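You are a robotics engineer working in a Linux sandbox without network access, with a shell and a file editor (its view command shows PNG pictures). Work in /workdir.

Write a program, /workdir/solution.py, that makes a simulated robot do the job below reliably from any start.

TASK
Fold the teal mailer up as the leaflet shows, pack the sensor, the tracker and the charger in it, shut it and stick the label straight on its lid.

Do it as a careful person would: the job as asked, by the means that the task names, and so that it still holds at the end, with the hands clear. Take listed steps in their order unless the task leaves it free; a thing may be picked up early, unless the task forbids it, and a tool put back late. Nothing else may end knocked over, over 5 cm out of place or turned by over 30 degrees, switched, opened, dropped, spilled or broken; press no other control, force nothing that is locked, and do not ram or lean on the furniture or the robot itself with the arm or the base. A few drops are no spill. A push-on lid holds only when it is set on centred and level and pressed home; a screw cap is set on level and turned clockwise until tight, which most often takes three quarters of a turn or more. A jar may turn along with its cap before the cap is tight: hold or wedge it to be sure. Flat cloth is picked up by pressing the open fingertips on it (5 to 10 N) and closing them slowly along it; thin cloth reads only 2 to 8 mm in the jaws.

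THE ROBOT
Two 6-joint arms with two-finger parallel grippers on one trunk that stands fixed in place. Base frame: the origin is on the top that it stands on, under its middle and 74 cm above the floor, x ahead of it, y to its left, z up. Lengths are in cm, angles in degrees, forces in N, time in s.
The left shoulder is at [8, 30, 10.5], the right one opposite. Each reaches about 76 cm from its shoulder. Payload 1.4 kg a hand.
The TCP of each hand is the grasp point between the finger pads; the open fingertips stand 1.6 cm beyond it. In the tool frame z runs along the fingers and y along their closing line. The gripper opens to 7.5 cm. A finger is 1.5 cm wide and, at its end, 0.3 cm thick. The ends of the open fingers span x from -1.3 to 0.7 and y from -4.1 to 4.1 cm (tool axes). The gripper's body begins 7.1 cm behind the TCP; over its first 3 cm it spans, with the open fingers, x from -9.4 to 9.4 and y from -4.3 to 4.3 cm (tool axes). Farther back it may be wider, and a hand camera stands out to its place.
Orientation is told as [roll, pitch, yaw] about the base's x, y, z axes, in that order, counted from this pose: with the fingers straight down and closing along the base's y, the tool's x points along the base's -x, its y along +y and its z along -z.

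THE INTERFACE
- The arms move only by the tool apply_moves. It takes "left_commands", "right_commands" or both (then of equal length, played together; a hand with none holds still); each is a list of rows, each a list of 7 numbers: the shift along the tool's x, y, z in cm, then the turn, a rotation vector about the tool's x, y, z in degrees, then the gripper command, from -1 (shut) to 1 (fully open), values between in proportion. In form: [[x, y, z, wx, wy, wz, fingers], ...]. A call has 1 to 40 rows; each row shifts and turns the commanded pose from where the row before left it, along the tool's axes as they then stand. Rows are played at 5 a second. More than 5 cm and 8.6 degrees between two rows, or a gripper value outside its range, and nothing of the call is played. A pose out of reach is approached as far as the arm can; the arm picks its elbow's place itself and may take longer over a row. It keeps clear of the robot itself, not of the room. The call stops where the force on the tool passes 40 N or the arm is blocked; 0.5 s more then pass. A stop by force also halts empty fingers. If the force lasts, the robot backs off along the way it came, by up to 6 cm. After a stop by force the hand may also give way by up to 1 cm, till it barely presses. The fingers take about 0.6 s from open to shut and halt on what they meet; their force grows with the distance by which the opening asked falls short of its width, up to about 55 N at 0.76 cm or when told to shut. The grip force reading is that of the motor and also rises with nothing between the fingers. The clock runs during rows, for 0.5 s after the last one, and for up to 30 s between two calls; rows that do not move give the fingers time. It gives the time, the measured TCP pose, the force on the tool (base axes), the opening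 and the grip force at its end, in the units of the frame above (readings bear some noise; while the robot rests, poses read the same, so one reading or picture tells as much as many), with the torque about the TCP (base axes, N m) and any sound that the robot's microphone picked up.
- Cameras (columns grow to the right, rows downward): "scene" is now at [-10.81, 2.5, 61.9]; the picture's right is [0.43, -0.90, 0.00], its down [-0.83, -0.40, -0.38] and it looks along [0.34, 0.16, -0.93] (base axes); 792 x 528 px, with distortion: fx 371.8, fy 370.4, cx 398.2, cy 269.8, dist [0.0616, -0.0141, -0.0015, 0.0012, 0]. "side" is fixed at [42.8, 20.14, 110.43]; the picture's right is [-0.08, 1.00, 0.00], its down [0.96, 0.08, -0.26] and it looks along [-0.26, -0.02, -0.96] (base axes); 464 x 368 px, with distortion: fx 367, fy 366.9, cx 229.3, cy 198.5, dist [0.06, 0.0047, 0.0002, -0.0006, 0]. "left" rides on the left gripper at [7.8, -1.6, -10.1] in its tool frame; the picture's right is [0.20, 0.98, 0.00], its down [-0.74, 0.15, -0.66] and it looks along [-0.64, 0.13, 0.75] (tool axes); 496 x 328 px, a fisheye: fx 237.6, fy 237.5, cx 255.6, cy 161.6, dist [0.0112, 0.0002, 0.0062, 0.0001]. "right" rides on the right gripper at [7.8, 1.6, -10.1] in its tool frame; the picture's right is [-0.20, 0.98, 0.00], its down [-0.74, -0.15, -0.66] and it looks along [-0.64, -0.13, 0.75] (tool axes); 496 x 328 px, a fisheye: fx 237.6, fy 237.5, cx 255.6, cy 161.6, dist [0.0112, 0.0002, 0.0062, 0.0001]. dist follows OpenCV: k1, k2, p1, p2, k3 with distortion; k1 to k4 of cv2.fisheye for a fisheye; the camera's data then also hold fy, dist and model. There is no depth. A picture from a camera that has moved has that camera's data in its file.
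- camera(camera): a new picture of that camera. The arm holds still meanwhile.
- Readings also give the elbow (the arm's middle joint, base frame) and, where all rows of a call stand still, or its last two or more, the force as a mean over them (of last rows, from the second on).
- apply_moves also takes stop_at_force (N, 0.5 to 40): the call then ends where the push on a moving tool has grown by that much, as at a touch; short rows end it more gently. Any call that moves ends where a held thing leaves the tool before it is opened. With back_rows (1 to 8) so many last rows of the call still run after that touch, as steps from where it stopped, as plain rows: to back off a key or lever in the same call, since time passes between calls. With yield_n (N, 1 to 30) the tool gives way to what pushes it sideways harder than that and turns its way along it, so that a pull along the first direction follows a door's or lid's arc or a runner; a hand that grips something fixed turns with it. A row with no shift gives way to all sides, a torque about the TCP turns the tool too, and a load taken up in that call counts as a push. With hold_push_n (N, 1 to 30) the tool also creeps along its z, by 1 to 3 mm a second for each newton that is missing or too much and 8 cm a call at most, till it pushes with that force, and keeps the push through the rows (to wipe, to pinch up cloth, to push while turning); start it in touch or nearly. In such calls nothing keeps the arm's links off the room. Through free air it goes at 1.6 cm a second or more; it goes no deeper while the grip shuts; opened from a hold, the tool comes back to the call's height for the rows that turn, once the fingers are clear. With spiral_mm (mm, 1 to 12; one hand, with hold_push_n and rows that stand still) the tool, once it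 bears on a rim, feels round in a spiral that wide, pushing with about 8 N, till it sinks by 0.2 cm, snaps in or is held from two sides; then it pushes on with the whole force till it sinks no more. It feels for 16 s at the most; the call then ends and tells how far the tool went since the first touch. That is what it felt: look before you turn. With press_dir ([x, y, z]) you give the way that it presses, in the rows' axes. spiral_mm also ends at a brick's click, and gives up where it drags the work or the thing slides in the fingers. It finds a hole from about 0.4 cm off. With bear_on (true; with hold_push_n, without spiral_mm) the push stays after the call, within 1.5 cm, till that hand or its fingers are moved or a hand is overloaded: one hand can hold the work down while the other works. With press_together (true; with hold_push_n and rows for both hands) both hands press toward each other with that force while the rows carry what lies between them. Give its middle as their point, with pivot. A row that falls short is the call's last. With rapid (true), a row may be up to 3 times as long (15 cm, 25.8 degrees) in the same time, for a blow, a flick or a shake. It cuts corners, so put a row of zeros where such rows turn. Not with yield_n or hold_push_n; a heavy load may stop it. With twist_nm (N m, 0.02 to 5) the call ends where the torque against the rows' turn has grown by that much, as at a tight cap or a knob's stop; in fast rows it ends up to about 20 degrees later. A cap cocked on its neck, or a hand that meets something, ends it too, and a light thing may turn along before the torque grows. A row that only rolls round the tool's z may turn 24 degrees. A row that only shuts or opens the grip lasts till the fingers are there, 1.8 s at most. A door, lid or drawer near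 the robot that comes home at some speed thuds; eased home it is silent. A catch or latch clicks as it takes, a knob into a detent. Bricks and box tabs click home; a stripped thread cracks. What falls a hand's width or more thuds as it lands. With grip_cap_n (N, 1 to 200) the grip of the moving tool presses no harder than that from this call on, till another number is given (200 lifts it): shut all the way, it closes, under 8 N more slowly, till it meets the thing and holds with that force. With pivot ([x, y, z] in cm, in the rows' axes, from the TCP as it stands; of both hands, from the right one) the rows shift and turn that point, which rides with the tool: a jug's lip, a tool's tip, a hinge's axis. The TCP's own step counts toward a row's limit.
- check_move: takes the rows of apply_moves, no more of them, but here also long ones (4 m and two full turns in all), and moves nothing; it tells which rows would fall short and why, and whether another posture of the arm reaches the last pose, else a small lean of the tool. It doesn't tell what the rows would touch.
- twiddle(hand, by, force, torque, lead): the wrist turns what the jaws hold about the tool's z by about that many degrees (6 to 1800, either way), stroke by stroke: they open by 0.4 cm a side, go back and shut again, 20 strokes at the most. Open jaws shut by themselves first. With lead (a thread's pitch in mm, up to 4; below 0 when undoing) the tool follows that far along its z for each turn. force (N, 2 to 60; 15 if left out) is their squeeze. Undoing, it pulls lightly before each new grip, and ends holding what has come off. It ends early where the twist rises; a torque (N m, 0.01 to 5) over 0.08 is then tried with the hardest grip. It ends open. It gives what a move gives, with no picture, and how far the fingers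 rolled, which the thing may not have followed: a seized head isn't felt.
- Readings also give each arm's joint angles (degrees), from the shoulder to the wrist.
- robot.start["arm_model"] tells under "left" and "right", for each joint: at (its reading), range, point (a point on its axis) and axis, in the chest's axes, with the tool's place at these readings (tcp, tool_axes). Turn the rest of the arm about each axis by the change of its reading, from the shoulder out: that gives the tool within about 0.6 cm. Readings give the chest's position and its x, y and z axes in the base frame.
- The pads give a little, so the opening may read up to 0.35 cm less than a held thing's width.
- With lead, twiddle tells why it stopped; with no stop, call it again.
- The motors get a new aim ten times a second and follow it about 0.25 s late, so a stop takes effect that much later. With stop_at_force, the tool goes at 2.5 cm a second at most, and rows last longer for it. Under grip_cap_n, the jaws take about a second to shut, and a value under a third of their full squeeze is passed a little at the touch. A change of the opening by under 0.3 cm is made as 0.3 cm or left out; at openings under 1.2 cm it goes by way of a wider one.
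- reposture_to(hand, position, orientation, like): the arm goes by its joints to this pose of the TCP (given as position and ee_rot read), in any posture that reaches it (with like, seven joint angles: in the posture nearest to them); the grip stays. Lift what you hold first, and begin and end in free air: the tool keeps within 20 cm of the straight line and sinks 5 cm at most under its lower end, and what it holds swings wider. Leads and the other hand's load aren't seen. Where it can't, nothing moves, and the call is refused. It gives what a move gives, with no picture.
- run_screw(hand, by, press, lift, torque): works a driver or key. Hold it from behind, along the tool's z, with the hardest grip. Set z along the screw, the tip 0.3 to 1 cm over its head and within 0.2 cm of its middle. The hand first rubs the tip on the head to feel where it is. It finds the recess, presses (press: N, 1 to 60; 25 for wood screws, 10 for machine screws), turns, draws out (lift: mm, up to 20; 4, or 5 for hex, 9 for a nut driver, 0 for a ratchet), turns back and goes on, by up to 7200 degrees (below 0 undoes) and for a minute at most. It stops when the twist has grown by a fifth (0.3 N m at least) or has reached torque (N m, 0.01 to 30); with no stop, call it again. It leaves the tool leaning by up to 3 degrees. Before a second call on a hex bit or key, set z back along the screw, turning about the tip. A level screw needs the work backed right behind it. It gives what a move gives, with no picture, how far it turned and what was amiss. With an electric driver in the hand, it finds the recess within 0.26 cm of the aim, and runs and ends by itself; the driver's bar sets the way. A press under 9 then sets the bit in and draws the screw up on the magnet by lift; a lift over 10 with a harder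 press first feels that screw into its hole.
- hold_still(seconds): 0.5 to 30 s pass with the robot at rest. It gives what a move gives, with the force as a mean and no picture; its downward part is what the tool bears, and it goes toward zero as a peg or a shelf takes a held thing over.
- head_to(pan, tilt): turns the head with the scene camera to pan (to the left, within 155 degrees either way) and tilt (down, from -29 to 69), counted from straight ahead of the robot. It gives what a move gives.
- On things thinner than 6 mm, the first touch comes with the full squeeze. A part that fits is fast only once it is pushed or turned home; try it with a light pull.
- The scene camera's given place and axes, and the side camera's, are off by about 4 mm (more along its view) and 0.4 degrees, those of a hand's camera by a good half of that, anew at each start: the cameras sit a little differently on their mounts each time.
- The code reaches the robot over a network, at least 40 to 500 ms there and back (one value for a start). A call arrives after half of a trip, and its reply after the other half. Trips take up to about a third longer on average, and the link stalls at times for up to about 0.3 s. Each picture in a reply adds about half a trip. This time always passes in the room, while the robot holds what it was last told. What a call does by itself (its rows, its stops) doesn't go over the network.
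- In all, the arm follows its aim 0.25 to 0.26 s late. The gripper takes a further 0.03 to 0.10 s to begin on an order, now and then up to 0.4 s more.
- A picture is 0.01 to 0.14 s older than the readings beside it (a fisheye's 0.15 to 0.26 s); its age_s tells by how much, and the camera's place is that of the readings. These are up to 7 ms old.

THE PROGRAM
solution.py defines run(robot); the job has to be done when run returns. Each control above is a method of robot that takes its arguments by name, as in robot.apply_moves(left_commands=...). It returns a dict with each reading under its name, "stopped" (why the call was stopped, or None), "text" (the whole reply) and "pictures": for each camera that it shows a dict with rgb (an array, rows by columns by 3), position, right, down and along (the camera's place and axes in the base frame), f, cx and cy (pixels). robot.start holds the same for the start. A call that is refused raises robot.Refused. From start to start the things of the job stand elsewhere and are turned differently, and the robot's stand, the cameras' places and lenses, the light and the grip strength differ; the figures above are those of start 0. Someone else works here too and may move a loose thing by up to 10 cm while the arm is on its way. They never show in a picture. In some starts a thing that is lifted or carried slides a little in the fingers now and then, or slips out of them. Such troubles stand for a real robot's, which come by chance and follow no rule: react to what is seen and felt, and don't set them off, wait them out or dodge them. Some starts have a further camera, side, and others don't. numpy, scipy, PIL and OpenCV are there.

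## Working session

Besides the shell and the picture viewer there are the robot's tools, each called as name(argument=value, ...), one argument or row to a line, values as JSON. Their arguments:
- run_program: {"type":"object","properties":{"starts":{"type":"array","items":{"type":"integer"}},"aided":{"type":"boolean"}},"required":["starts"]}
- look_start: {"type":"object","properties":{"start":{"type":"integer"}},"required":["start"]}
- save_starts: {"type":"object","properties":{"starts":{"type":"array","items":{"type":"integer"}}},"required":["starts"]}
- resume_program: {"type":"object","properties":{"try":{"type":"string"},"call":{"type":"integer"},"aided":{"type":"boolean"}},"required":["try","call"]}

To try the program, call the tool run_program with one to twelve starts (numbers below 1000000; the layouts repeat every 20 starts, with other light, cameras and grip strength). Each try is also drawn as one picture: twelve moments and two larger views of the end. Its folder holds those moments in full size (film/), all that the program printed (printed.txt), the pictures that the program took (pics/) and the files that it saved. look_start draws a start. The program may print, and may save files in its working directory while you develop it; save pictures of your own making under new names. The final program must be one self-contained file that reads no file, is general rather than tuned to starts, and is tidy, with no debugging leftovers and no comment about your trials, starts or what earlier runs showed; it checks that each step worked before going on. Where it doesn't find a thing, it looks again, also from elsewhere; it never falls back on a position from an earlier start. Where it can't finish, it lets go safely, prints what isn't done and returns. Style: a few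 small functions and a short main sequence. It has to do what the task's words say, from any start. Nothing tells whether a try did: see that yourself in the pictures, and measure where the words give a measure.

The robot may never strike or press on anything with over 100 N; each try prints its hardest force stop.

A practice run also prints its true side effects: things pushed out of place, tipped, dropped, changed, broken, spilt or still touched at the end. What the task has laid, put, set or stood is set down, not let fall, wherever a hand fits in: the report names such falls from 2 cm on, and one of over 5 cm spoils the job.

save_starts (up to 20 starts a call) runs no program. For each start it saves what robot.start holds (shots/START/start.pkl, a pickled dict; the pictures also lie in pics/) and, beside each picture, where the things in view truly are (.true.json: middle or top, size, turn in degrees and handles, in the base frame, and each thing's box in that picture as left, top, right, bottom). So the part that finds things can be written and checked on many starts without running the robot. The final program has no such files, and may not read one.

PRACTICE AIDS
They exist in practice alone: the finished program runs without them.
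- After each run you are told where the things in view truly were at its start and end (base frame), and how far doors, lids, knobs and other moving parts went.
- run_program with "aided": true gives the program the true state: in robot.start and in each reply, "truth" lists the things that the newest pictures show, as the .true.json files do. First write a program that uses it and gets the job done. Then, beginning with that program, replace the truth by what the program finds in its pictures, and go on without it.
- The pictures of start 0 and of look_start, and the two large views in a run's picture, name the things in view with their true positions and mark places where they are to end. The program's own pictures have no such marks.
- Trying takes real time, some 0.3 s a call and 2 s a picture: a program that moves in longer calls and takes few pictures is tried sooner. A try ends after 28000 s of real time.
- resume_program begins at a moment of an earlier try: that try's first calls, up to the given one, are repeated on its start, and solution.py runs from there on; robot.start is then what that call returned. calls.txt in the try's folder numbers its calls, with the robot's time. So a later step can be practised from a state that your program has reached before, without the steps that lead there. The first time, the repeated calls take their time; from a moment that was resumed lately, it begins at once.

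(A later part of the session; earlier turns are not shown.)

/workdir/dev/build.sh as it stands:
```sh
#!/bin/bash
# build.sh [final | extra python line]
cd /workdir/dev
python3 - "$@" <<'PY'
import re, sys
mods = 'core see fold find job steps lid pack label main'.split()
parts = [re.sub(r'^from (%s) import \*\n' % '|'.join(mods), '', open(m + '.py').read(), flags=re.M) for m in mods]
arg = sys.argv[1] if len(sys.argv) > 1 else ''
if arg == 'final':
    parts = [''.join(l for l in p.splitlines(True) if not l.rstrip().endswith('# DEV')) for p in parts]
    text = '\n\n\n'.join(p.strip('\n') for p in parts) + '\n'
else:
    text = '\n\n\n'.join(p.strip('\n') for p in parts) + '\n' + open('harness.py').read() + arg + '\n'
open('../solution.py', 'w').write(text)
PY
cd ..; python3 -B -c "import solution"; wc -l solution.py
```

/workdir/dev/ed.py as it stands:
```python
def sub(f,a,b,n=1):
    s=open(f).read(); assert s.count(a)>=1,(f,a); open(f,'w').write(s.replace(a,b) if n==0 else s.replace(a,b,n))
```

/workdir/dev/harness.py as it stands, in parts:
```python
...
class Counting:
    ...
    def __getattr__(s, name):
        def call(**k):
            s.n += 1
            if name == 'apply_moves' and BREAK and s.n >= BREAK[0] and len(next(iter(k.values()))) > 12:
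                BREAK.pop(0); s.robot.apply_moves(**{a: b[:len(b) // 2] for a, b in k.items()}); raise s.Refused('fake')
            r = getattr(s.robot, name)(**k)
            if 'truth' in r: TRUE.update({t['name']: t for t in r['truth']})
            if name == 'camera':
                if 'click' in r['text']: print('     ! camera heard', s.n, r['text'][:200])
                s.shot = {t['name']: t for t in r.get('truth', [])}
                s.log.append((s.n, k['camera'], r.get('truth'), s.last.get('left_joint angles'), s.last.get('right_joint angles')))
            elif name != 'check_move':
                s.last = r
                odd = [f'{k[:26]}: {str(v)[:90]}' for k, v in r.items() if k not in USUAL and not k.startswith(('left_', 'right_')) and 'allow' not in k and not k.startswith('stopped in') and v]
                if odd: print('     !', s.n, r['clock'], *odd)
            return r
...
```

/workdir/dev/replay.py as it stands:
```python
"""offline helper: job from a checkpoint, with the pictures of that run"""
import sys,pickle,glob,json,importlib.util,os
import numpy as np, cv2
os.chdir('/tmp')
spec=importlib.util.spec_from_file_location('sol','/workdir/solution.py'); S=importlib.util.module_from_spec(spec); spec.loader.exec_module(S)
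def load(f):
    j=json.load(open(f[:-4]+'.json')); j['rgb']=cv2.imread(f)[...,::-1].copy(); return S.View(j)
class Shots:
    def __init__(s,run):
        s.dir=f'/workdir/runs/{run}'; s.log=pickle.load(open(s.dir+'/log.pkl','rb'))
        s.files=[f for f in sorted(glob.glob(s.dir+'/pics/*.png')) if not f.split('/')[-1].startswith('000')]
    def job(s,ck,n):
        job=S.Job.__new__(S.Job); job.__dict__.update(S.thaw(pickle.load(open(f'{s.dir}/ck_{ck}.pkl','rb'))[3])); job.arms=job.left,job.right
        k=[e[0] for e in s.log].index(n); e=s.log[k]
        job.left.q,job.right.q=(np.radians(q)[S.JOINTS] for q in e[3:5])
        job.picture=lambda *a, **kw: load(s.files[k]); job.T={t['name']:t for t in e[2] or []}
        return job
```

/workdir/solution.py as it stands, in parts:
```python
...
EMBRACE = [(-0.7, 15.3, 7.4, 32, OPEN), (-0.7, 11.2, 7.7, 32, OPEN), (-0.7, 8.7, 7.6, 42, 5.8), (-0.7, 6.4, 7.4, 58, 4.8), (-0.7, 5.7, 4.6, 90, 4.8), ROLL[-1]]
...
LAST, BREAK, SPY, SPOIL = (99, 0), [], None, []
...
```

resume_program(
  try="050_start55",
  call=208,
  aided=true,
)

```text
start 55: the program ran to its end; ended at 796 s after 114 calls; force stops 1, the hardest at 40 N; side effects: none; picture: runs/052_start55/film.png
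truly, at the start (base frame, cm): teal mailer middle [19.3, 23.1, 0.2], turned 102.0 degrees; sensor middle [24.6, -13.9, 0.9], turned 71.0 degrees; teal mailer inside top [18.9, 23.0, 0.3], turned 102.0 degrees; tracker middle [15.6, -9.8, 0.9], turned 90.0 degrees; charger middle [7.4, -7.8, 0.9], turned 101.0 degrees; label middle [7.7, 57.5, 7.5], turned 51.0 degrees; teal mailer front wall middle [27.9, 24.8, 0.2], turned to 0.0 degrees (shut 90.0, open 0.0); teal mailer right front ear middle [25.4, 36.6, 0.2], turned to -0.0 degrees (shut 90.0, open 0.0); teal mailer left front ear middle [30.2, 13.1, 0.2], turned to -0.0 degrees (shut 90.0, open 0.0); teal mailer right outer wall middle [16.7, 35.8, 0.2], turned to -0.0 degrees (shut 90.0, open 0.0); teal mailer right wall top middle [16.0, 39.2, 0.2], turned to 0.0 degrees (shut 90.0, open 0.0); teal mailer left outer wall middle [22.0, 10.3, 0.2], turned to -0.0 degrees (shut 90.0, open 0.0); teal mailer right inner wall middle [15.3, 42.5, 0.2], turned to 0.0 degrees (shut 90.0, open 0.0); teal mailer left wall top middle [22.7, 6.9, 0.2], turned to 0.0 degrees (shut 90.0, open 0.0); teal mailer back wall middle [10.7, 21.3, 0.2], turned to -0.0 degrees (shut 90.0, open 0.0); teal mailer left inner wall middle [23.4, 3.6, 0.2], turned to 0.0 degrees (shut 90.0, open 0.0)
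truly, at the end (base frame, cm): teal mailer middle [32.4, 0.9, 0.2], turned 91.0 degrees; sensor middle [21.3, -33.0, 0.9], turned -81.0 degrees; teal mailer inside top [32.0, 0.9, 0.3], turned 91.0 degrees; tracker middle [29.9, -34.9, 0.9], turned -1.0 degrees; charger middle [30.1, -28.0, 0.9], turned 0.0 degrees; label middle [7.7, 57.5, 7.5], turned 51.0 degrees; teal mailer right lid wing middle [22.4, 11.7, 10.2], turned to -0.2 degrees (shut 90.0, open 0.0); teal mailer right wall top middle [32.2, 10.4, 6.5], turned to 85.6 degrees (shut 90.0, open 0.0); teal mailer right outer wall middle [32.2, 10.7, 3.3], turned to 89.6 degrees (shut 90.0, open 0.0); teal mailer right front ear middle [35.4, 10.4, 3.2], turned to 89.5 degrees (shut 90.0, open 0.0); teal mailer left lid wing middle [22.8, -10.3, 10.2], turned to -0.3 degrees (shut 90.0, open 0.0); teal mailer right inner wall middle [32.2, 10.0, 3.4], turned to 93.8 degrees (shut 90.0, open 0.0); teal mailer right back ear middle [29.0, 10.3, 3.2], turned to 89.5 degrees (shut 90.0, open 0.0); teal mailer left wall top middle [32.6, -8.7, 6.5], turned to 88.3 degrees (shut 90.0, open 0.0); teal mailer left outer wall middle [32.6, -9.0, 3.3], turned to 89.6 degrees (shut 90.0, open 0.0); teal mailer left inner wall middle [32.5, -8.3, 3.4], turned to 91.0 degrees (shut 90.0, open 0.0)
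truly, parts that move: teal mailer front wall turns from 90 (shut) to 0 (open) degrees: 0 at the start, 0 to 92.4 on the way, 90.4 at the end; teal mailer right front ear turns from 90 (shut) to 0 (open) degrees: -0 at the start, -0 to 94 on the way, 89.5 at the end; teal mailer left front ear turns from 90 (shut) to 0 (open) degrees: -0 at the start, -0 to 93.9 on the way, 89.5 at the end; teal mailer right outer wall turns from 90 (shut) to 0 (open) degrees: -0 at the start, -0.5 to 90.5 on the way, 89.6 at the end; teal mailer right wall top turns from 90 (shut) to 0 (open) degrees: 0 at the start, -0.3 to 93.7 on the way, 85.6 at the end; teal mailer left outer wall turns from 90 (shut) to 0 (open) degrees: -0 at the start, -0 to 90.5 on the way, 89.6 at the end; teal mailer right inner wall turns from 90 (shut) to 0 (open) degrees: 0 at the start, 0 to 109.3 on the way, 93.8 at the end; teal mailer left wall top turns from 90 (shut) to 0 (open) degrees: 0 at the start, 0 to 99.1 on the way, 88.3 at the end
```

```bash
cd /workdir/dev; cut -c1-230 ../runs/052_start55/log.txt
```

```text
resumed /workdir/runs/050_start55/ck_3_2.mark
  l 210 569.1 [3.1, 3.1, 3.1, 3.1] [31.3 -0.5 -2.2] err [-0.  -0.2 -0.2]
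    T 227  box [31.3 -0.3 -2. ] z 0.2 tilt 0 front 91 back 85 outer+ 90 top+ 92 inner+ 57 fe+ 93 be+ 90 fe- 94 be- 93
Starting this step again: spoilt.
     ! 228 597.9 stopped: stopped in row 9 (right hand): the force on the tool passed its limit at 40 N (the reading stops so far: 1, the hardest at 40 N
     ! 229 601.5 stops so far: 1, the hardest at 40 N
     ! 230 607.8 stops so far: 1, the hardest at 40 N
  L 231 607.8 [4.3, 4.0, 4.1, 4.0] [30.9 -0.7 -2. ] err [-0.  -0.1  0. ] front 93/91? fe+ 100/92 fe- 98/94? back 90/85? lid -54/-48? be+ 86/84 be- 90/93? outer+ 48/44 top+ 92/49 inner+ 92/28
  AGAIN 2 a side wall has not locked
     ! 232 618.1 stops so far: 1, the hardest at 40 N
     ! 233 619.3 stops so far: 1, the hardest at 40 N
     ! 234 620.5 stops so far: 1, the hardest at 40 N
  l 235 620.5 [4.2, 4.2, 4.3, 4.2] [30.9 -0.7 -2. ] err [-0.  -0.1  0. ]
     ! 236 625.1 stops so far: 1, the hardest at 40 N
     ! 237 627.1 stops so far: 1, the hardest at 40 N
     ! 238 628.7 stops so far: 1, the hardest at 40 N
     ! 239 630.1 stops so far: 1, the hardest at 40 N
     ! 240 631.5 stops so far: 1, the hardest at 40 N
     ! 241 633.2 stops so far: 1, the hardest at 40 N
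     ! 242 634.6 stops so far: 1, the hardest at 40 N
    T 243  box [30.9 -0.6 -2. ] z 0.2 tilt 0 front 91 back 85 outer+ 89 top+ 94 inner+ 58 fe+ 90 be+ 90 fe- 94 be- 93
     ! 244 637.0 stopped: stopped in row 3 (left hand): the held thing left the tool; the commanded pose is now the  stops so far: 1, the hardest at 40 N
     ! 245 638.0 stops so far: 1, the hardest at 40 N
     ! 246 641.4 heard: click, click stops so far: 1, the hardest at 40 N
    246 641.4 l aim [0.  9.5 2. ] is [0.2 9.6 0.9] rot 1 F [-0.  0. 10.] w 0.93
    T 247  box [31.  -0.6 -2. ] z 0.2 tilt 0 front 91 back 88 outer+ 90 top+ 85 inner+ 96 fe+ 90 be+ 90 fe- 94 be- 93
     ! 248 643.4 stops so far: 1, the hardest at 40 N
     ! 249 645.0 stops so far: 1, the hardest at 40 N
     ! 250 647.1 stops so far: 1, the hardest at 40 N
     ! 251 650.5 stops so far: 1, the hardest at 40 N
    251 650.5 l aim [0.  9.5 3.8] is [0.2 9.6 2.6] rot 1 F [1. 0. 8.] w 0.96
    T 252  box [31.  -0.6 -3. ] z 0.2 tilt 0 front 91 back 88 outer+ 90 top+ 87 inner+ 94 fe+ 90 be+ 90 fe- 94 be- 93
     ! 253 652.5 stops so far: 1, the hardest at 40 N
     ! 254 653.7 stops so far: 1, the hardest at 40 N
     ! 255 655.7 stops so far: 1, the hardest at 40 N
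     ! 256 657.5 stops so far: 1, the hardest at 40 N
     ! 257 662.3 stops so far: 1, the hardest at 40 N
  L 258 662.3 [2.4] [30.6 -0.6 -1.7] err [-0.4 -0.   1.3] front 90/91? fe+ 99/90? fe- 99/94 back 97/88? lid -58/-48? be+ 86/90 be- 90/93 outer+ 93/90 top+ 87/86 inner+ 91/94?
     ! 259 664.8 stops so far: 1, the hardest at 40 N
== 4.1 a side wall has not locked call 259 t 664.8 cpu 13
grip left 0 [ 0.   -0.17 -0.98] 1 1
     ! 260 669.3 stops so far: 1, the hardest at 40 N
  l 261 669.3 [26.5, 26.5, 25.9, 26.4] [31.5 -0.9 -3.9] err [ 0.5 -0.3 -0.9]
     ! 262 672.9 stops so far: 1, the hardest at 40 N
     ! 263 674.1 stops so far: 1, the hardest at 40 N
     ! 264 675.2 stops so far: 1, the hardest at 40 N
     ! 265 677.2 stops so far: 1, the hardest at 40 N
    pinch 0.21
     ! 266 678.5 stops so far: 1, the hardest at 40 N
     ! 267 679.8 stops so far: 1, the hardest at 40 N
     ! 268 681.0 stops so far: 1, the hardest at 40 N
     ! 269 682.4 stops so far: 1, the hardest at 40 N
    269 682.4  l aim [37.5  0.2  3. ] err [ 0.1 -0.1  0.2] [-0. -0. -0.] F [1. 1. 3.] w 0.21
     ! 270 684.4 stops so far: 1, the hardest at 40 N
     ! 271 688.9 stops so far: 1, the hardest at 40 N
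  L 272 688.9 [2.9, 3.0, 3.0, 2.9] [31.6 -0.3  2.1] err [-0.3 -0.2  0.1] fe- 100/94? lid -48/-47? be- 90/93
     ! 273 697.4 stops so far: 1, the hardest at 40 N
  l 274 697.4 [3.2, 3.2, 3.3, 3.2] [31.7 -0.3  2.3] err [-0.2 -0.2  0.3]
     ! 275 702.7 stops so far: 1, the hardest at 40 N
     ! 276 703.9 stops so far: 1, the hardest at 40 N
     ! 277 705.2 stops so far: 1, the hardest at 40 N
     ! 278 706.3 stops so far: 1, the hardest at 40 N
     ! 279 708.4 stops so far: 1, the hardest at 40 N
     ! 280 709.9 stops so far: 1, the hardest at 40 N
     ! 281 711.5 stops so far: 1, the hardest at 40 N
     ! 282 713.1 stops so far: 1, the hardest at 40 N
     ! 283 714.7 stops so far: 1, the hardest at 40 N
     ! 284 716.1 stops so far: 1, the hardest at 40 N
     ! 285 717.2 stops so far: 1, the hardest at 40 N
     ! 286 718.2 stops so far: 1, the hardest at 40 N
     ! 287 719.4 stops so far: 1, the hardest at 40 N
     ! 288 720.6 stops so far: 1, the hardest at 40 N
     ! 289 721.8 stops so far: 1, the hardest at 40 N
     ! 290 723.5 stops so far: 1, the hardest at 40 N
    T 291  box [31.9 -0.1  2. ] z 0.2 tilt 0 outer- 90 top- 99 inner- 49 fe- 93 be- 92
Starting this step again: spoilt.
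     ! 292 727.5 stops so far: 1, the hardest at 40 N
     ! 293 731.1 stops so far: 1, the hardest at 40 N
     ! 294 736.1 stops so far: 1, the hardest at 40 N
  L 295 736.1 [10.0, 2.9, 8.7, 2.9] [31.9  0.9  0.2] err [-0.3 -0.3 -0.8] fe- 96/89? lid -47/-47? be- 88/89? outer- 58/51 top- 29/58 inner- 45/26
  AGAIN 2 a side wall has not locked
     ! 296 747.8 stops so far: 1, the hardest at 40 N
  l 297 747.8 [6.0, 6.0, 6.0, 5.9] [31.9  0.9  0.3] err [-0.3 -0.3 -0.7]
     ! 298 753.0 stops so far: 1, the hardest at 40 N
     ! 299 755.1 stops so far: 1, the hardest at 40 N
     ! 300 756.7 stops so far: 1, the hardest at 40 N
     ! 301 758.0 stops so far: 1, the hardest at 40 N
     ! 302 759.4 stops so far: 1, the hardest at 40 N
     ! 303 761.2 stops so far: 1, the hardest at 40 N
     ! 304 762.6 stops so far: 1, the hardest at 40 N
    T 305  box [32.2  1.2  1. ] z 0.2 tilt 0 outer- 89 top- 98 inner- 56 fe- 90 be- 89
     ! 306 764.8 stopped: stopped in row 3 (right hand): the held thing left the tool; the commanded pose is now the stops so far: 1, the hardest at 40 N
     ! 307 765.9 stops so far: 1, the hardest at 40 N
     ! 308 769.3 heard: click, click stops so far: 1, the hardest at 40 N
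    308 769.3 r aim [-0.  -9.5  1.5] is [-0.1 -9.4  0.3] rot 1 F [-1.  3. 14.] w 0.95
    T 309  box [32.4  1.   1. ] z 0.2 tilt 0 outer- 90 top- 83 inner- 97 fe- 90 be- 90
     ! 310 771.4 stopped: stopped in row 3 (right hand): the held thing left the tool; the commanded pose is now the stops so far: 1, the hardest at 40 N
     ! 311 772.4 stops so far: 1, the hardest at 40 N
     ! 312 773.7 stops so far: 1, the hardest at 40 N
     ! 313 776.0 stops so far: 1, the hardest at 40 N
     ! 314 779.4 stops so far: 1, the hardest at 40 N
    314 779.4 r aim [-0.  -9.5  3.3] is [ 0.3 -9.6  0.9] rot 1 F [-1.  1.  7.] w 0.98
    T 315  box [32.4  0.9  1. ] z 0.2 tilt 0 outer- 90 top- 89 inner- 92 fe- 90 be- 90
     ! 316 781.3 stops so far: 1, the hardest at 40 N
     ! 317 782.7 stops so far: 1, the hardest at 40 N
     ! 318 784.7 stops so far: 1, the hardest at 40 N
     ! 319 786.5 stops so far: 1, the hardest at 40 N
     ! 320 793.0 stops so far: 1, the hardest at 40 N
  L 321 793.0 [1.5] [32.2  0.5  0.6] err [-0.2 -0.4 -0.4] fe- 95/90? lid -46/-47? be- 89/90 outer- 92/90 top- 88/88 inner- 92/91?
     ! 322 795.4 stops so far: 1, the hardest at 40 N
== 4.2 a side wall has not locked call 322 t 795.4 cpu 32
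```

```bash
cd /workdir/dev; python3 - <<'E'
from ed import sub
sub('harness.py',"and not k.startswith('stopped in') and v]","and not k.startswith(('stopped in', 'stops so far')) and v]")
E
sed -n '/^== 5\.3/,/^== 6\.1/p' ../runs/050_start52/log.txt | cut -c1-200; grep -h -E '^  F [0-9]+ (sensor|tracker|charger) scene' ../runs/050_start*/log.txt | awk '$2>300 && $2<480' | grep -v None | grep -E 'sensor' | cut -c1-90
```

```text
== 5.3 the tuck flap does not stay be call 406 t 899.0 cpu 78
  F 409 label scene [ 14.9  51.7 148.5] err [-0.  -0.1 -0.5] z 7.5 tilt 0 
grip right 0 [ 0.    0.17 -0.98] 1 1
  l 413 912.3 [1.1] [ 25.7   2.1 -41.7] err [-0.7  0.1  0.3]
    pinch 0.21
    420 922.5  r aim [ 28.7 -10.6   3. ] err [-0.  -0.1 -0.1] [-0.  0.  0.] F [1. 1. 2.] w 0.21
  L 423 928.9 [2.0] [ 24.8  -6.  -54.7] err [-0.6  0.   0.3] lid -38/-40? tuck 74/76 (top- 90/83) (inner- 90/96)
  F 424 sensor scene [ 20.1 -31.9 114.5] err [-0.5  0.2  0.5] z 0.9 tilt 0 
  F 425 sensor scene [ 20.1 -31.9 114.3] err [-0.5  0.2  0.3] z 0.9 tilt 0 
  F 428 sensor right None true [20.6, -32.1, 0.9] -66.0 z 0.9 tilt 0 
    431 945.0 sensor r aim [ 20.1 -31.9   0.5] err [-0.1  0.1 -0.1] [0. 0. 0.] F [ 0. -1.  4.] w 4.41
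    436 958.2 down r aim [ 20.8 -32.    0.5] err [-0.1 -0.1 -0.1] [-0.  1.  1.] F [-1.  3.  4.] w 4.41
Starting this step again: the sensor had to be turned first.
     ? IK right 0.5 [ 43. -24. 123.  89. 108. -57.]
  L 440 967.1 [2.1] [ 24.8  -5.9 -54.5] err [-0.6  0.1  0.5] lid -38/-40? tuck 73/76 (top- 90/83) (inner- 90/96)
  AGAIN 2 the sensor is not in the mailer
  F 441 sensor scene [ 20.  -31.1 100. ] err [-0.5  0.2  0. ] z 0.9 tilt 0 
  F 442 sensor scene [ 20.  -31.1 100. ] err [-0.5  0.2 -0. ] z 0.9 tilt 0 
  F 444 sensor right [ 20.  -31.3  99.7] err [-0.5 -0.  -0.3] z 0.9 tilt 0 
    447 983.3  r aim [ 23.  -21.5   1.8] err [ 0.6  0.2 -0.4] [ 0. -2. -0.] F [-4. -2.  0.] w 0.0
Starting this step again: the sensor had to be turned first.
  L 451 991.6 [2.0] [ 24.8  -6.  -54.6] err [-0.6  0.   0.4] lid -38/-40? tuck 74/76 (top- 90/83) (inner- 90/96)
  AGAIN 3 the sensor is not in the mailer
  F 452 sensor scene [ 23.6 -21.2 100.2] err [-0.4  0.1  0.2] z 0.9 tilt 0 
  F 455 sensor right [ 23.9 -21.7 101.3] err [-0.1 -0.4  1.3] z 0.9 tilt 0 
    458 1005.9 sensor r aim [ 23.9 -21.7   0.5] err [ 0.1 -0.2 -0. ] [-0. -0.  0.] F [ 0. -1.  5.] w 4.41
  L 461 1008.8 [2.2] [ 24.8  -5.9 -54.5] err [-0.6  0.1  0.5] lid -38/-40? tuck 74/76? (top- 90/83) (inner- 90/96)
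    467 1019.1 down r aim [28.8 -2.6  0.8] err [-0.  -0.2  0.6] [-0. -0. -0.] F [-0. -0.  9.] w 4.41
  L 471 1030.0 [6.5, 6.5, 6.6, 6.8] [ 24.8  -5.9 -54.4] err [-0.6  0.1  0.6] lid -38/-40? tuck 75/76 (top- 90/83) (inner- 90/96)
  F 472 sensor scene None true [28.7, -2.2, 1.2] 125.0 z 1.2 tilt 0 
== 6.1 the sensor is not in the maile call 473 t 1035.6 cpu 105
  F 390 sensor scene [ 20.6 -32.8  98.7] err [-0.2 -0.3 -0.3] z 0.9 tilt 0 
  F 409 sensor scene [ 21.  -32.1  98.7] err [-0.2  0.4 -0.3] z 0.9 tilt 0 
  F 367 sensor scene [ 21.5 -32.7  99.4] err [ 0.2 -0.4  0.4] z 0.9 tilt 0 
  F 380 sensor scene [ 20.9 -32.2  98.6] err [-0.2  0.1 -0.4] z 0.9 tilt 0 
  F 424 sensor scene [ 28.6   0.  132.8] err [ 0.2 -0.3 -1.2] z 1.2 tilt 0 
  F 421 sensor scene [ 20.4 -31.9  98.2] err [-0.3  0.1  0.2] z 0.9 tilt 0 
  F 444 sensor scene [ 28.7  -2.9 128.6] err [-0.  -0.4  4.6] z 1.2 tilt 0 
  F 364 sensor scene [ 20.5 -32.4  98.6] err [-0.3 -0.2 -1.4] z 0.9 tilt 0 
  F 373 sensor scene [ 20.6 -32.1  98.5] err [-0.2  0.2 -0.5] z 0.9 tilt 0 
  F 424 sensor scene [ 20.1 -31.9 114.5] err [-0.5  0.2  0.5] z 0.9 tilt 0 
  F 425 sensor scene [ 20.1 -31.9 114.3] err [-0.5  0.2  0.3] z 0.9 tilt 0 
  F 441 sensor scene [ 20.  -31.1 100. ] err [-0.5  0.2  0. ] z 0.9 tilt 0 
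  F 442 sensor scene [ 20.  -31.1 100. ] err [-0.5  0.2 -0. ] z 0.9 tilt 0 
  F 452 sensor scene [ 23.6 -21.2 100.2] err [-0.4  0.1  0.2] z 0.9 tilt 0 
  F 426 sensor scene [ 20.2 -32.1  98.1] err [-0.3 -0.  -0.9] z 0.9 tilt 0 
```

```bash
cd /workdir/dev; ./build.sh; cp ../solution.py old/sol053.py
python3 kinjob.py 1 5 2>&1 | tail -8 | cut -c1-200
```

```text
1814 solution.py
    ~~~^^
  File "/workdir/dev/steps.py", line 281, in <lambda>
    job.insist(lambda: roll_side(job, side), locked, "a side wall has not locked", tries=4)
                       ~~~~~~~~~^^^^^^^^^^^
  File "/workdir/dev/steps.py", line 262, in roll_side
    if SPOIL and SPOIL.pop(0): raise Stuck('spoilt')  # DEV
       ^^^^^
NameError: name 'SPOIL' is not defined
```

```bash
cd /workdir/dev; sed -i "/SPOIL/d" steps.py; ./build.sh; cp ../solution.py old/sol053.py; time python3 kinjob.py 1 2>&1 | tail -8 | cut -c1-200
```

```text
1813 solution.py
  clear_table 401
  raise_walls 584 rmiss=-1.6@48 arms=1.1@134 lz=-2.5@436 lob=-1.3@474
  fold_ears 770 arms=2.6@673 rob=-0.3@660 lob=-0.3@312
  roll_sides 356 rz=-2.5@214 lz=-2.5@36 arms=0.3@64 rob=-0.0@27 lob=-0.1@204
  fold_flaps 636 lmiss=-1.7@464 lJ4=1.5@463 arms=1.2@202 lob=-1.1@447 rmiss=-1.7@213 rJ4=1.5@212 rob=-0.6@279
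  pack 424 rob=-0.5@264
  shut 175 lob=-1.4@57
  stick_label 320 lTob=1.0@41
real	0m54.401s
user	0m53.466s
sys	0m0.079s
```

run_program(
  starts=[61,63,64,65,67,69,71,72,74,75,76,77],
  aided=true,
)

```text
start 61: the program ran to its end; ended at 1278 s after 538 calls; force stops 0; side effects: none; picture: runs/053_start61/film.png
truly, at the start (base frame, cm): teal mailer middle [21.6, 13.9, 0.2], turned 114.0 degrees; sensor middle [26.7, -15.4, 0.9], turned 102.0 degrees; teal mailer inside top [21.2, 13.8, 0.3], turned 114.0 degrees; tracker middle [13.2, -17.1, 0.9], turned 92.0 degrees; charger middle [6.2, -15.3, 0.9], turned 102.0 degrees; label middle [9.0, 60.7, 7.5], turned 99.0 degrees; teal mailer right front ear middle [24.6, 28.4, 0.2], turned to -0.0 degrees (shut 90.0, open 0.0); teal mailer front wall middle [29.6, 17.5, 0.2], turned to 0.0 degrees (shut 90.0, open 0.0); teal mailer left front ear middle [34.4, 6.5, 0.2], turned to -0.0 degrees (shut 90.0, open 0.0); teal mailer right outer wall middle [16.3, 25.8, 0.2], turned to -0.0 degrees (shut 90.0, open 0.0); teal mailer right wall top middle [14.9, 29.0, 0.2], turned to 0.0 degrees (shut 90.0, open 0.0); teal mailer right inner wall middle [13.5, 32.1, 0.2], turned to 0.0 degrees (shut 90.0, open 0.0); teal mailer left inner wall middle [29.6, -4.3, 0.2], turned to 0.0 degrees (shut 90.0, open 0.0); teal mailer left outer wall middle [26.8, 2.0, 0.2], turned to -0.0 degrees (shut 90.0, open 0.0); teal mailer left wall top middle [28.3, -1.1, 0.2], turned to 0.0 degrees (shut 90.0, open 0.0); teal mailer right back ear middle [8.8, 21.4, 0.2], turned to 0.0 degrees (shut 90.0, open 0.0)
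truly, at the end (base frame, cm): teal mailer middle [26.1, -5.6, 0.2], turned 36.0 degrees; sensor middle [29.5, -2.0, 1.2], turned 126.0 degrees; teal mailer inside top [25.9, -5.3, 0.3], turned 36.0 degrees; label middle [27.3, -4.5, 6.4], turned -144.0 degrees; teal mailer left front ear middle [20.3, -13.8, 3.2], turned to 89.5 degrees (shut 90.0, open 0.0); teal mailer front wall middle [29.4, -10.2, 3.3], turned to 89.5 degrees (shut 90.0, open 0.0); teal mailer tuck flap middle [29.3, -9.9, 3.2], turned to 88.1 degrees (shut 90.0, open 0.0); teal mailer left wall top middle [18.4, -11.2, 6.5], turned to 88.9 degrees (shut 90.0, open 0.0); teal mailer left lid wing middle [19.0, -10.7, 3.9], turned to 89.1 degrees (shut 90.0, open 0.0); teal mailer left outer wall middle [18.1, -11.4, 3.3], turned to 89.6 degrees (shut 90.0, open 0.0); teal mailer left inner wall middle [18.7, -11.0, 3.4], turned to 90.4 degrees (shut 90.0, open 0.0); teal mailer lid middle [26.1, -5.6, 6.2], turned to 91.5 degrees (shut 90.0, open 0.0); teal mailer left back ear middle [16.6, -8.7, 3.1], turned to 89.5 degrees (shut 90.0, open 0.0); teal mailer right back ear middle [32.0, 2.5, 3.1], turned to 89.5 degrees (shut 90.0, open 0.0); teal mailer right front ear middle [35.6, -2.6, 3.2], turned to 89.5 degrees (shut 90.0, open 0.0); teal mailer right wall top middle [33.8, 0.0, 6.5], turned to 85.4 degrees (shut 90.0, open 0.0)
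truly, parts that move: teal mailer right front ear turns from 90 (shut) to 0 (open) degrees: -0 at the start, -74.5 to 156.6 on the way, 89.5 at the end; teal mailer front wall turns from 90 (shut) to 0 (open) degrees: 0 at the start, 0 to 159.9 on the way, 89.5 at the end; teal mailer left front ear turns from 90 (shut) to 0 (open) degrees: -0 at the start, -74.5 to 156.3 on the way, 89.5 at the end; teal mailer right outer wall turns from 90 (shut) to 0 (open) degrees: -0 at the start, -0.3 to 90.5 on the way, 89.6 at the end; teal mailer right wall top turns from 90 (shut) to 0 (open) degrees: 0 at the start, 0 to 98.9 on the way, 85.4 at the end; teal mailer right inner wall turns from 90 (shut) to 0 (open) degrees: 0 at the start, 0 to 109.5 on the way, 93.9 at the end; teal mailer left inner wall turns from 90 (shut) to 0 (open) degrees: 0 at the start, 0 to 106.6 on the way, 90.4 at the end; teal mailer left outer wall turns from 90 (shut) to 0 (open) degrees: -0 at the start, -0.1 to 90.5 on the way, 89.6 at the end

start 63: the program ran to its end; ended at 1130 s after 522 calls; force stops 0; side effects: none; picture: runs/053_start63/film.png
truly, at the start (base frame, cm): teal mailer middle [23.0, 18.9, 0.2], turned 84.0 degrees; sensor middle [24.0, -12.9, 0.9], turned 67.0 degrees; teal mailer inside top [22.6, 19.0, 0.3], turned 84.0 degrees; tracker middle [11.5, -12.6, 0.9], turned 77.0 degrees; charger middle [2.4, -13.5, 0.9], turned 102.0 degrees; label middle [4.3, 49.1, 7.5], turned 64.0 degrees; teal mailer right front ear middle [32.9, 30.0, 0.2], turned to -0.0 degrees (shut 90.0, open 0.0); teal mailer front wall middle [31.7, 18.0, 0.2], turned to 0.0 degrees (shut 90.0, open 0.0); teal mailer right outer wall middle [24.4, 31.8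, 0.2], turned to -0.0 degrees (shut 90.0, open 0.0); teal mailer right wall top middle [24.7, 35.3, 0.2], turned to 0.0 degrees (shut 90.0, open 0.0); teal mailer right inner wall middle [25.1, 38.7, 0.2], turned to 0.0 degrees (shut 90.0, open 0.0); teal mailer right back ear middle [15.6, 31.7, 0.2], turned to 0.0 degrees (shut 90.0, open 0.0); teal mailer left front ear middle [30.4, 6.1, 0.2], turned to -0.0 degrees (shut 90.0, open 0.0); teal mailer back wall middle [14.3, 19.8, 0.2], turned to -0.0 degrees (shut 90.0, open 0.0); teal mailer left outer wall middle [21.7, 6.0, 0.2], turned to -0.0 degrees (shut 90.0, open 0.0); teal mailer left wall top middle [21.3, 2.5, 0.2], turned to 0.0 degrees (shut 90.0, open 0.0)
truly, at the end (base frame, cm): teal mailer middle [25.4, -5.4, 0.2], turned 35.0 degrees; sensor middle [28.7, -1.7, 1.2], turned 126.0 degrees; teal mailer inside top [25.2, -5.1, 0.3], turned 35.0 degrees; charger middle [20.0, -7.9, 1.2], turned 123.0 degrees; label middle [26.7, -3.9, 6.4], turned -146.0 degrees; teal mailer front wall middle [28.6, -10.1, 3.3], turned to 89.5 degrees (shut 90.0, open 0.0); teal mailer left front ear middle [19.4, -13.5, 3.2], turned to 89.5 degrees (shut 90.0, open 0.0); teal mailer tuck flap middle [28.5, -9.8, 3.2], turned to 88.1 degrees (shut 90.0, open 0.0); teal mailer left wall top middle [17.6, -10.9, 6.5], turned to 88.0 degrees (shut 90.0, open 0.0); teal mailer left lid wing middle [18.2, -10.3, 3.9], turned to 89.1 degrees (shut 90.0, open 0.0); teal mailer left outer wall middle [17.3, -11.1, 3.3], turned to 89.6 degrees (shut 90.0, open 0.0); teal mailer left inner wall middle [17.9, -10.7, 3.4], turned to 91.3 degrees (shut 90.0, open 0.0); teal mailer lid middle [25.4, -5.4, 6.2], turned to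 91.5 degrees (shut 90.0, open 0.0); teal mailer left back ear middle [15.8, -8.3, 3.1], turned to 89.5 degrees (shut 90.0, open 0.0); teal mailer right back ear middle [31.4, 2.6, 3.1], turned to 89.5 degrees (shut 90.0, open 0.0); teal mailer right front ear middle [35.0, -2.6, 3.2], turned to 89.5 degrees (shut 90.0, open 0.0)
truly, parts that move: teal mailer right front ear turns from 90 (shut) to 0 (open) degrees: -0 at the start, -71.9 to 156.4 on the way, 89.5 at the end; teal mailer front wall turns from 90 (shut) to 0 (open) degrees: 0 at the start, 0 to 159.1 on the way, 89.5 at the end; teal mailer right outer wall turns from 90 (shut) to 0 (open) degrees: -0 at the start, -0.4 to 90.5 on the way, 89.6 at the end; teal mailer right wall top turns from 90 (shut) to 0 (open) degrees: 0 at the start, -0.1 to 98.7 on the way, 83.7 at the end; teal mailer right inner wall turns from 90 (shut) to 0 (open) degrees: 0 at the start, -0.1 to 111 on the way, 95.6 at the end; teal mailer right back ear turns from 90 (shut) to 0 (open) degrees: 0 at the start, -76.8 to 157.7 on the way, 89.5 at the end; teal mailer left front ear turns from 90 (shut) to 0 (open) degrees: -0 at the start, -71.9 to 156.1 on the way, 89.5 at the end; teal mailer back wall turns from 90 (shut) to 0 (open) degrees: -0 at the start, -0.1 to 160.6 on the way, 90.9 at the end

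start 64: the program ran to its end; ended at 413 s after 297 calls; force stops 0; side effects: none; picture: runs/053_start64/film.png
truly, at the start (base frame, cm): teal mailer middle [22.8, 17.2, 0.2], turned 83.0 degrees; sensor middle [26.7, -13.6, 0.9], turned 115.0 degrees; teal mailer inside top [22.4, 17.3, 0.3], turned 83.0 degrees; tracker middle [13.5, -13.5, 0.9], turned 80.0 degrees; charger middle [4.4, -9.0, 0.9], turned 90.0 degrees; label middle [-1.4, 56.8, 7.5], turned 100.0 degrees; teal mailer right front ear middle [32.9, 28.0, 0.2], turned to -0.0 degrees (shut 90.0, open 0.0); teal mailer right outer wall middle [24.4, 30.1, 0.2], turned to -0.0 degrees (shut 90.0, open 0.0); teal mailer front wall middle [31.5, 16.1, 0.2], turned to 0.0 degrees (shut 90.0, open 0.0); teal mailer right wall top middle [24.8, 33.6, 0.2], turned to 0.0 degrees (shut 90.0, open 0.0); teal mailer right inner wall middle [25.3, 37.0, 0.2], turned to 0.0 degrees (shut 90.0, open 0.0); teal mailer right back ear middle [15.7, 30.2, 0.2], turned to 0.0 degrees (shut 90.0, open 0.0); teal mailer left front ear middle [29.9, 4.2, 0.2], turned to -0.0 degrees (shut 90.0, open 0.0); teal mailer back wall middle [14.0, 18.3, 0.2], turned to -0.0 degrees (shut 90.0, open 0.0); teal mailer left outer wall middle [21.1, 4.3, 0.2], turned to -0.0 degrees (shut 90.0, open 0.0); teal mailer right lid wing middle [6.8, 30.4, 0.2], turned to 0.0 degrees (shut 90.0, open 0.0)
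truly, at the end (base frame, cm): teal mailer middle [22.8, 17.2, 0.2], turned 83.0 degrees; sensor middle [21.2, -32.1, 0.9], turned -80.0 degrees; teal mailer inside top [22.4, 17.3, 0.3], turned 83.0 degrees; tracker middle [30.7, -35.1, 0.9], turned 0.0 degrees; charger middle [-4.7, -11.1, 0.9], turned 103.0 degrees; label middle [-1.4, 56.8, 7.5], turned 100.0 degrees; teal mailer right front ear middle [32.9, 28.0, 0.2], turned to -0.0 degrees (shut 90.0, open 0.0); teal mailer right inner wall middle [25.3, 37.0, 0.2], turned to 0.0 degrees (shut 90.0, open 0.0); teal mailer right wall top middle [24.8, 33.6, 0.2], turned to 0.0 degrees (shut 90.0, open 0.0); teal mailer right outer wall middle [24.4, 30.1, 0.2], turned to -0.0 degrees (shut 90.0, open 0.0); teal mailer right back ear middle [15.7, 30.2, 0.2], turned to 0.0 degrees (shut 90.0, open 0.0); teal mailer front wall middle [31.5, 16.1, 0.2], turned to 0.0 degrees (shut 90.0, open 0.0); teal mailer back wall middle [14.0, 18.3, 0.2], turned to -0.0 degrees (shut 90.0, open 0.0); teal mailer right lid wing middle [6.8, 30.4, 0.2], turned to 0.0 degrees (shut 90.0, open 0.0); teal mailer left front ear middle [29.9, 4.2, 0.2], turned to -0.0 degrees (shut 90.0, open 0.0); teal mailer lid middle [5.5, 19.4, 0.2], turned to -0.0 degrees (shut 90.0, open 0.0)
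truly, parts that move: teal mailer right front ear turns from 90 (shut) to 0 (open) degrees: -0 at the start, -0 to -0 on the way, -0 at the end; teal mailer right outer wall turns from 90 (shut) to 0 (open) degrees: -0 at the start, -0 to -0 on the way, -0 at the end; teal mailer front wall turns from 90 (shut) to 0 (open) degrees: 0 at the start, 0 to 0 on the way, 0 at the end; teal mailer right wall top turns from 90 (shut) to 0 (open) degrees: 0 at the start, 0 to 0 on the way, 0 at the end; teal mailer right inner wall turns from 90 (shut) to 0 (open) degrees: 0 at the start, 0 to 0 on the way, 0 at the end; teal mailer right back ear turns from 90 (shut) to 0 (open) degrees: 0 at the start, 0 to 0 on the way, 0 at the end; teal mailer left front ear turns from 90 (shut) to 0 (open) degrees: -0 at the start, -0 to -0 on the way, -0 at the end; teal mailer back wall turns from 90 (shut) to 0 (open) degrees: -0 at the start, -0 to -0 on the way, -0 at the end

start 65: the program ran to its end; ended at 1165 s after 533 calls; force stops 0; side effects: none; picture: runs/053_start65/film.png
truly, at the start (base frame, cm): teal mailer middle [20.9, 21.1, 0.2], turned 89.0 degrees; sensor middle [22.9, -8.3, 0.9], turned 99.0 degrees; teal mailer inside top [20.5, 21.1, 0.3], turned 89.0 degrees; tracker middle [13.7, -9.1, 0.9], turned 117.0 degrees; charger middle [3.3, -13.0, 0.9], turned 123.0 degrees; label middle [5.5, 50.1, 7.5], turned 108.0 degrees; teal mailer right front ear middle [29.7, 33.0, 0.2], turned to -0.0 degrees (shut 90.0, open 0.0); teal mailer front wall middle [29.6, 21.0, 0.2], turned to 0.0 degrees (shut 90.0, open 0.0); teal mailer right outer wall middle [21.0, 34.1, 0.2], turned to -0.0 degrees (shut 90.0, open 0.0); teal mailer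 right wall top middle [21.1, 37.6, 0.2], turned to 0.0 degrees (shut 90.0, open 0.0); teal mailer right inner wall middle [21.1, 41.1, 0.2], turned to 0.0 degrees (shut 90.0, open 0.0); teal mailer left front ear middle [29.4, 9.1, 0.2], turned to -0.0 degrees (shut 90.0, open 0.0); teal mailer right back ear middle [12.3, 33.2, 0.2], turned to 0.0 degrees (shut 90.0, open 0.0); teal mailer left outer wall middle [20.7, 8.1, 0.2], turned to -0.0 degrees (shut 90.0, open 0.0); teal mailer back wall middle [12.1, 21.2, 0.2], turned to -0.0 degrees (shut 90.0, open 0.0); teal mailer left wall top middle [20.7, 4.7, 0.2], turned to 0.0 degrees (shut 90.0, open 0.0)
truly, at the end (base frame, cm): teal mailer middle [26.2, -5.8, 0.2], turned 34.0 degrees; sensor middle [29.9, -2.3, 1.2], turned 125.0 degrees; teal mailer inside top [26.0, -5.5, 0.3], turned 34.0 degrees; charger middle [20.6, -8.2, 1.2], turned 123.0 degrees; label middle [26.4, -4.5, 6.4], turned -148.0 degrees; teal mailer front wall middle [29.4, -10.5, 3.3], turned to 89.4 degrees (shut 90.0, open 0.0); teal mailer left front ear middle [20.1, -13.8, 3.2], turned to 89.5 degrees (shut 90.0, open 0.0); teal mailer tuck flap middle [29.2, -10.3, 3.2], turned to 88.1 degrees (shut 90.0, open 0.0); teal mailer left wall top middle [18.3, -11.2, 6.5], turned to 84.3 degrees (shut 90.0, open 0.0); teal mailer left lid wing middle [18.9, -10.6, 3.9], turned to 89.1 degrees (shut 90.0, open 0.0); teal mailer left inner wall middle [18.6, -10.9, 3.4], turned to 95.0 degrees (shut 90.0, open 0.0); teal mailer left outer wall middle [18.0, -11.3, 3.3], turned to 89.6 degrees (shut 90.0, open 0.0); teal mailer lid middle [26.2, -5.8, 6.2], turned to 91.5 degrees (shut 90.0, open 0.0); teal mailer left back ear middle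 [16.6, -8.6, 3.1], turned to 89.5 degrees (shut 90.0, open 0.0); teal mailer right front ear middle [35.8, -3.1, 3.2], turned to 89.5 degrees (shut 90.0, open 0.0); teal mailer right back ear middle [32.3, 2.1, 3.1], turned to 89.5 degrees (shut 90.0, open 0.0)
truly, parts that move: teal mailer right front ear turns from 90 (shut) to 0 (open) degrees: -0 at the start, -51.6 to 155.8 on the way, 89.5 at the end; teal mailer front wall turns from 90 (shut) to 0 (open) degrees: 0 at the start, -1.3 to 153 on the way, 89.4 at the end; teal mailer right outer wall turns from 90 (shut) to 0 (open) degrees: -0 at the start, -0.4 to 90.5 on the way, 89.6 at the end; teal mailer right wall top turns from 90 (shut) to 0 (open) degrees: 0 at the start, 0 to 98.7 on the way, 86.5 at the end; teal mailer right inner wall turns from 90 (shut) to 0 (open) degrees: 0 at the start, 0 to 96.8 on the way, 92.9 at the end; teal mailer left front ear turns from 90 (shut) to 0 (open) degrees: -0 at the start, -51.6 to 156.4 on the way, 89.5 at the end; teal mailer right back ear turns from 90 (shut) to 0 (open) degrees: 0 at the start, -76.5 to 156.7 on the way, 89.5 at the end; teal mailer left outer wall turns from 90 (shut) to 0 (open) degrees: -0 at the start, -0.4 to 90.5 on the way, 89.6 at the end

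start 67: the program ran to its end; ended at 1211 s after 560 calls; force stops 0; side effects: none; picture: runs/053_start67/film.png
truly, at the start (base frame, cm): teal mailer middle [17.1, 16.6, 0.2], turned 87.0 degrees; sensor middle [26.5, -7.6, 0.9], turned 92.0 degrees; teal mailer inside top [16.7, 16.6, 0.3], turned 87.0 degrees; tracker middle [15.0, -15.1, 0.9], turned 79.0 degrees; charger middle [0.7, -12.3, 0.9], turned 131.0 degrees; label middle [10.2, 59.8, 7.5], turned 126.0 degrees; teal mailer right front ear middle [26.5, 28.0, 0.2], turned to -0.0 degrees (shut 90.0, open 0.0); teal mailer front wall middle [25.9, 16.0, 0.2], turned to 0.0 degrees (shut 90.0, open 0.0); teal mailer right outer wall middle [17.9, 29.5, 0.2], turned to -0.0 degrees (shut 90.0, open 0.0); teal mailer right wall top middle [18.1, 33.0, 0.2], turned to 0.0 degrees (shut 90.0, open 0.0); teal mailer right inner wall middle [18.3, 36.4, 0.2], turned to 0.0 degrees (shut 90.0, open 0.0); teal mailer left front ear middle [25.1, 4.1, 0.2], turned to -0.0 degrees (shut 90.0, open 0.0); teal mailer right back ear middle [9.2, 29.0, 0.2], turned to 0.0 degrees (shut 90.0, open 0.0); teal mailer back wall middle [8.3, 17.1, 0.2], turned to -0.0 degrees (shut 90.0, open 0.0); teal mailer left outer wall middle [16.4, 3.6, 0.2], turned to -0.0 degrees (shut 90.0, open 0.0); teal mailer left inner wall middle [16.0, -3.3, 0.2], turned to 0.0 degrees (shut 90.0, open 0.0)
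truly, at the end (base frame, cm): teal mailer middle [25.5, -5.7, 0.2], turned 36.0 degrees; sensor middle [29.2, -2.4, 1.2], turned 126.0 degrees; teal mailer inside top [25.3, -5.3, 0.3], turned 36.0 degrees; charger middle [20.2, -8.0, 1.2], turned 125.0 degrees; label middle [26.3, -4.4, 6.4], turned -146.0 degrees; teal mailer left front ear middle [19.7, -13.8, 3.2], turned to 89.5 degrees (shut 90.0, open 0.0); teal mailer front wall middle [28.8, -10.3, 3.3], turned to 89.4 degrees (shut 90.0, open 0.0); teal mailer tuck flap middle [28.7, -10.0, 3.2], turned to 88.1 degrees (shut 90.0, open 0.0); teal mailer left wall top middle [17.8, -11.3, 6.5], turned to 88.3 degrees (shut 90.0, open 0.0); teal mailer left lid wing middle [18.4, -10.7, 3.9], turned to 89.1 degrees (shut 90.0, open 0.0); teal mailer left outer wall middle [17.5, -11.5, 3.3], turned to 89.6 degrees (shut 90.0, open 0.0); teal mailer left inner wall middle [18.1, -11.1, 3.4], turned to 91.1 degrees (shut 90.0, open 0.0); teal mailer lid middle [25.5, -5.6, 6.2], turned to 91.5 degrees (shut 90.0, open 0.0); teal mailer left back ear middle [16.0, -8.8, 3.1], turned to 89.5 degrees (shut 90.0, open 0.0); teal mailer right back ear middle [31.4, 2.4, 3.1], turned to 89.5 degrees (shut 90.0, open 0.0); teal mailer right front ear middle [35.0, -2.6, 3.2], turned to 89.5 degrees (shut 90.0, open 0.0)
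truly, parts that move: teal mailer right front ear turns from 90 (shut) to 0 (open) degrees: -0 at the start, -30.3 to 155.8 on the way, 89.5 at the end; teal mailer front wall turns from 90 (shut) to 0 (open) degrees: 0 at the start, 0 to 147.6 on the way, 89.4 at the end; teal mailer right outer wall turns from 90 (shut) to 0 (open) degrees: -0 at the start, -0.5 to 90.5 on the way, 89.6 at the end; teal mailer right wall top turns from 90 (shut) to 0 (open) degrees: 0 at the start, 0 to 98.9 on the way, 87.7 at the end; teal mailer right inner wall turns from 90 (shut) to 0 (open) degrees: 0 at the start, 0 to 95.5 on the way, 91.6 at the end; teal mailer left front ear turns from 90 (shut) to 0 (open) degrees: -0 at the start, -30.3 to 156.3 on the way, 89.5 at the end; teal mailer right back ear turns from 90 (shut) to 0 (open) degrees: 0 at the start, -74.9 to 157.5 on the way, 89.5 at the end; teal mailer back wall turns from 90 (shut) to 0 (open) degrees: -0 at the start, -0 to 160 on the way, 90.9 at the end

start 69: the program ran to its end; ended at 1113 s after 482 calls; force stops 0; side effects: kit tracker on the floor; kit tracker was dropped, not set down; picture: runs/053_start69/film.png
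truly, at the start (base frame, cm): teal mailer middle [20.6, 16.5, 0.2], turned 113.0 degrees; sensor middle [27.3, -13.9, 0.9], turned 128.0 degrees; teal mailer inside top [20.3, 16.4, 0.3], turned 113.0 degrees; tracker middle [17.7, -15.9, 0.9], turned 77.0 degrees; charger middle [3.1, -14.0, 0.9], turned 117.0 degrees; label middle [16.9, 51.1, 7.5], turned 88.0 degrees; teal mailer front wall middle [28.7, 19.9, 0.2], turned to 0.0 degrees (shut 90.0, open 0.0); teal mailer right front ear middle [24.0, 30.9, 0.2], turned to -0.0 degrees (shut 90.0, open 0.0); teal mailer left front ear middle [33.2, 8.8, 0.2], turned to -0.0 degrees (shut 90.0, open 0.0); teal mailer right outer wall middle [15.6, 28.5, 0.2], turned to -0.0 degrees (shut 90.0, open 0.0); teal mailer right wall top middle [14.3, 31.8, 0.2], turned to 0.0 degrees (shut 90.0, open 0.0); teal mailer right inner wall middle [12.9, 34.9, 0.2], turned to 0.0 degrees (shut 90.0, open 0.0); teal mailer left outer wall middle [25.6, 4.5, 0.2], turned to -0.0 degrees (shut 90.0, open 0.0); teal mailer left inner wall middle [28.3, -1.8, 0.2], turned to 0.0 degrees (shut 90.0, open 0.0); teal mailer left wall top middle [27.0, 1.3, 0.2], turned to 0.0 degrees (shut 90.0, open 0.0); teal mailer back wall middle [12.5, 13.1, 0.2], turned to -0.0 degrees (shut 90.0, open 0.0)
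truly, at the end (base frame, cm): teal mailer middle [26.2, -5.6, 0.2], turned 35.0 degrees; sensor middle [29.7, -2.5, 1.2], turned 125.0 degrees; teal mailer inside top [26.0, -5.3, 0.3], turned 35.0 degrees; tracker middle [125.2, -47.2, -72.0], turned 166.0 degrees; charger middle [21.0, -8.4, 1.2], turned 126.0 degrees; label middle [16.9, 51.1, 7.5], turned 88.0 degrees; teal mailer left front ear middle [20.2, -13.6, 3.2], turned to 89.5 degrees (shut 90.0, open 0.0); teal mailer front wall middle [29.4, -10.2, 3.3], turned to 90.1 degrees (shut 90.0, open 0.0); label feeder middle [12.8, 51.3, 3.8], turned 88.0 degrees; teal mailer left wall top middle [18.4, -11.1, 6.5], turned to 85.1 degrees (shut 90.0, open 0.0); teal mailer right lid wing middle [29.1, 5.4, 12.2], turned to 91.0 degrees (shut 90.0, open 0.0); teal mailer left outer wall middle [18.1, -11.3, 3.3], turned to 89.6 degrees (shut 90.0, open 0.0); teal mailer left inner wall middle [18.7, -10.9, 3.4], turned to 94.2 degrees (shut 90.0, open 0.0); teal mailer tuck flap middle [19.9, 3.4, 17.3], turned to 73.6 degrees (shut 90.0, open 0.0); teal mailer right back ear middle [32.2, 2.4, 3.2], turned to 89.5 degrees (shut 90.0, open 0.0); teal mailer right front ear middle [35.8, -2.7, 3.2], turned to 89.5 degrees (shut 90.0, open 0.0)
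truly, parts that move: teal mailer front wall turns from 90 (shut) to 0 (open) degrees: 0 at the start, 0 to 158.9 on the way, 90.1 at the end; teal mailer right front ear turns from 90 (shut) to 0 (open) degrees: -0 at the start, -71.5 to 156.4 on the way, 89.5 at the end; teal mailer left front ear turns from 90 (shut) to 0 (open) degrees: -0 at the start, -71.5 to 155.5 on the way, 89.5 at the end; teal mailer right outer wall turns from 90 (shut) to 0 (open) degrees: -0 at the start, -0.8 to 90.5 on the way, 89.6 at the end; teal mailer right wall top turns from 90 (shut) to 0 (open) degrees: 0 at the start, 0 to 98.6 on the way, 87.2 at the end; teal mailer right inner wall turns from 90 (shut) to 0 (open) degrees: 0 at the start, 0 to 97.1 on the way, 92.1 at the end; teal mailer left outer wall turns from 90 (shut) to 0 (open) degrees: -0 at the start, -0.1 to 90.5 on the way, 89.6 at the end; teal mailer left inner wall turns from 90 (shut) to 0 (open) degrees: 0 at the start, 0 to 110.5 on the way, 94.2 at the end

start 71: the program ran to its end; ended at 1253 s after 556 calls; force stops 0; side effects: none; picture: runs/053_start71/film.png
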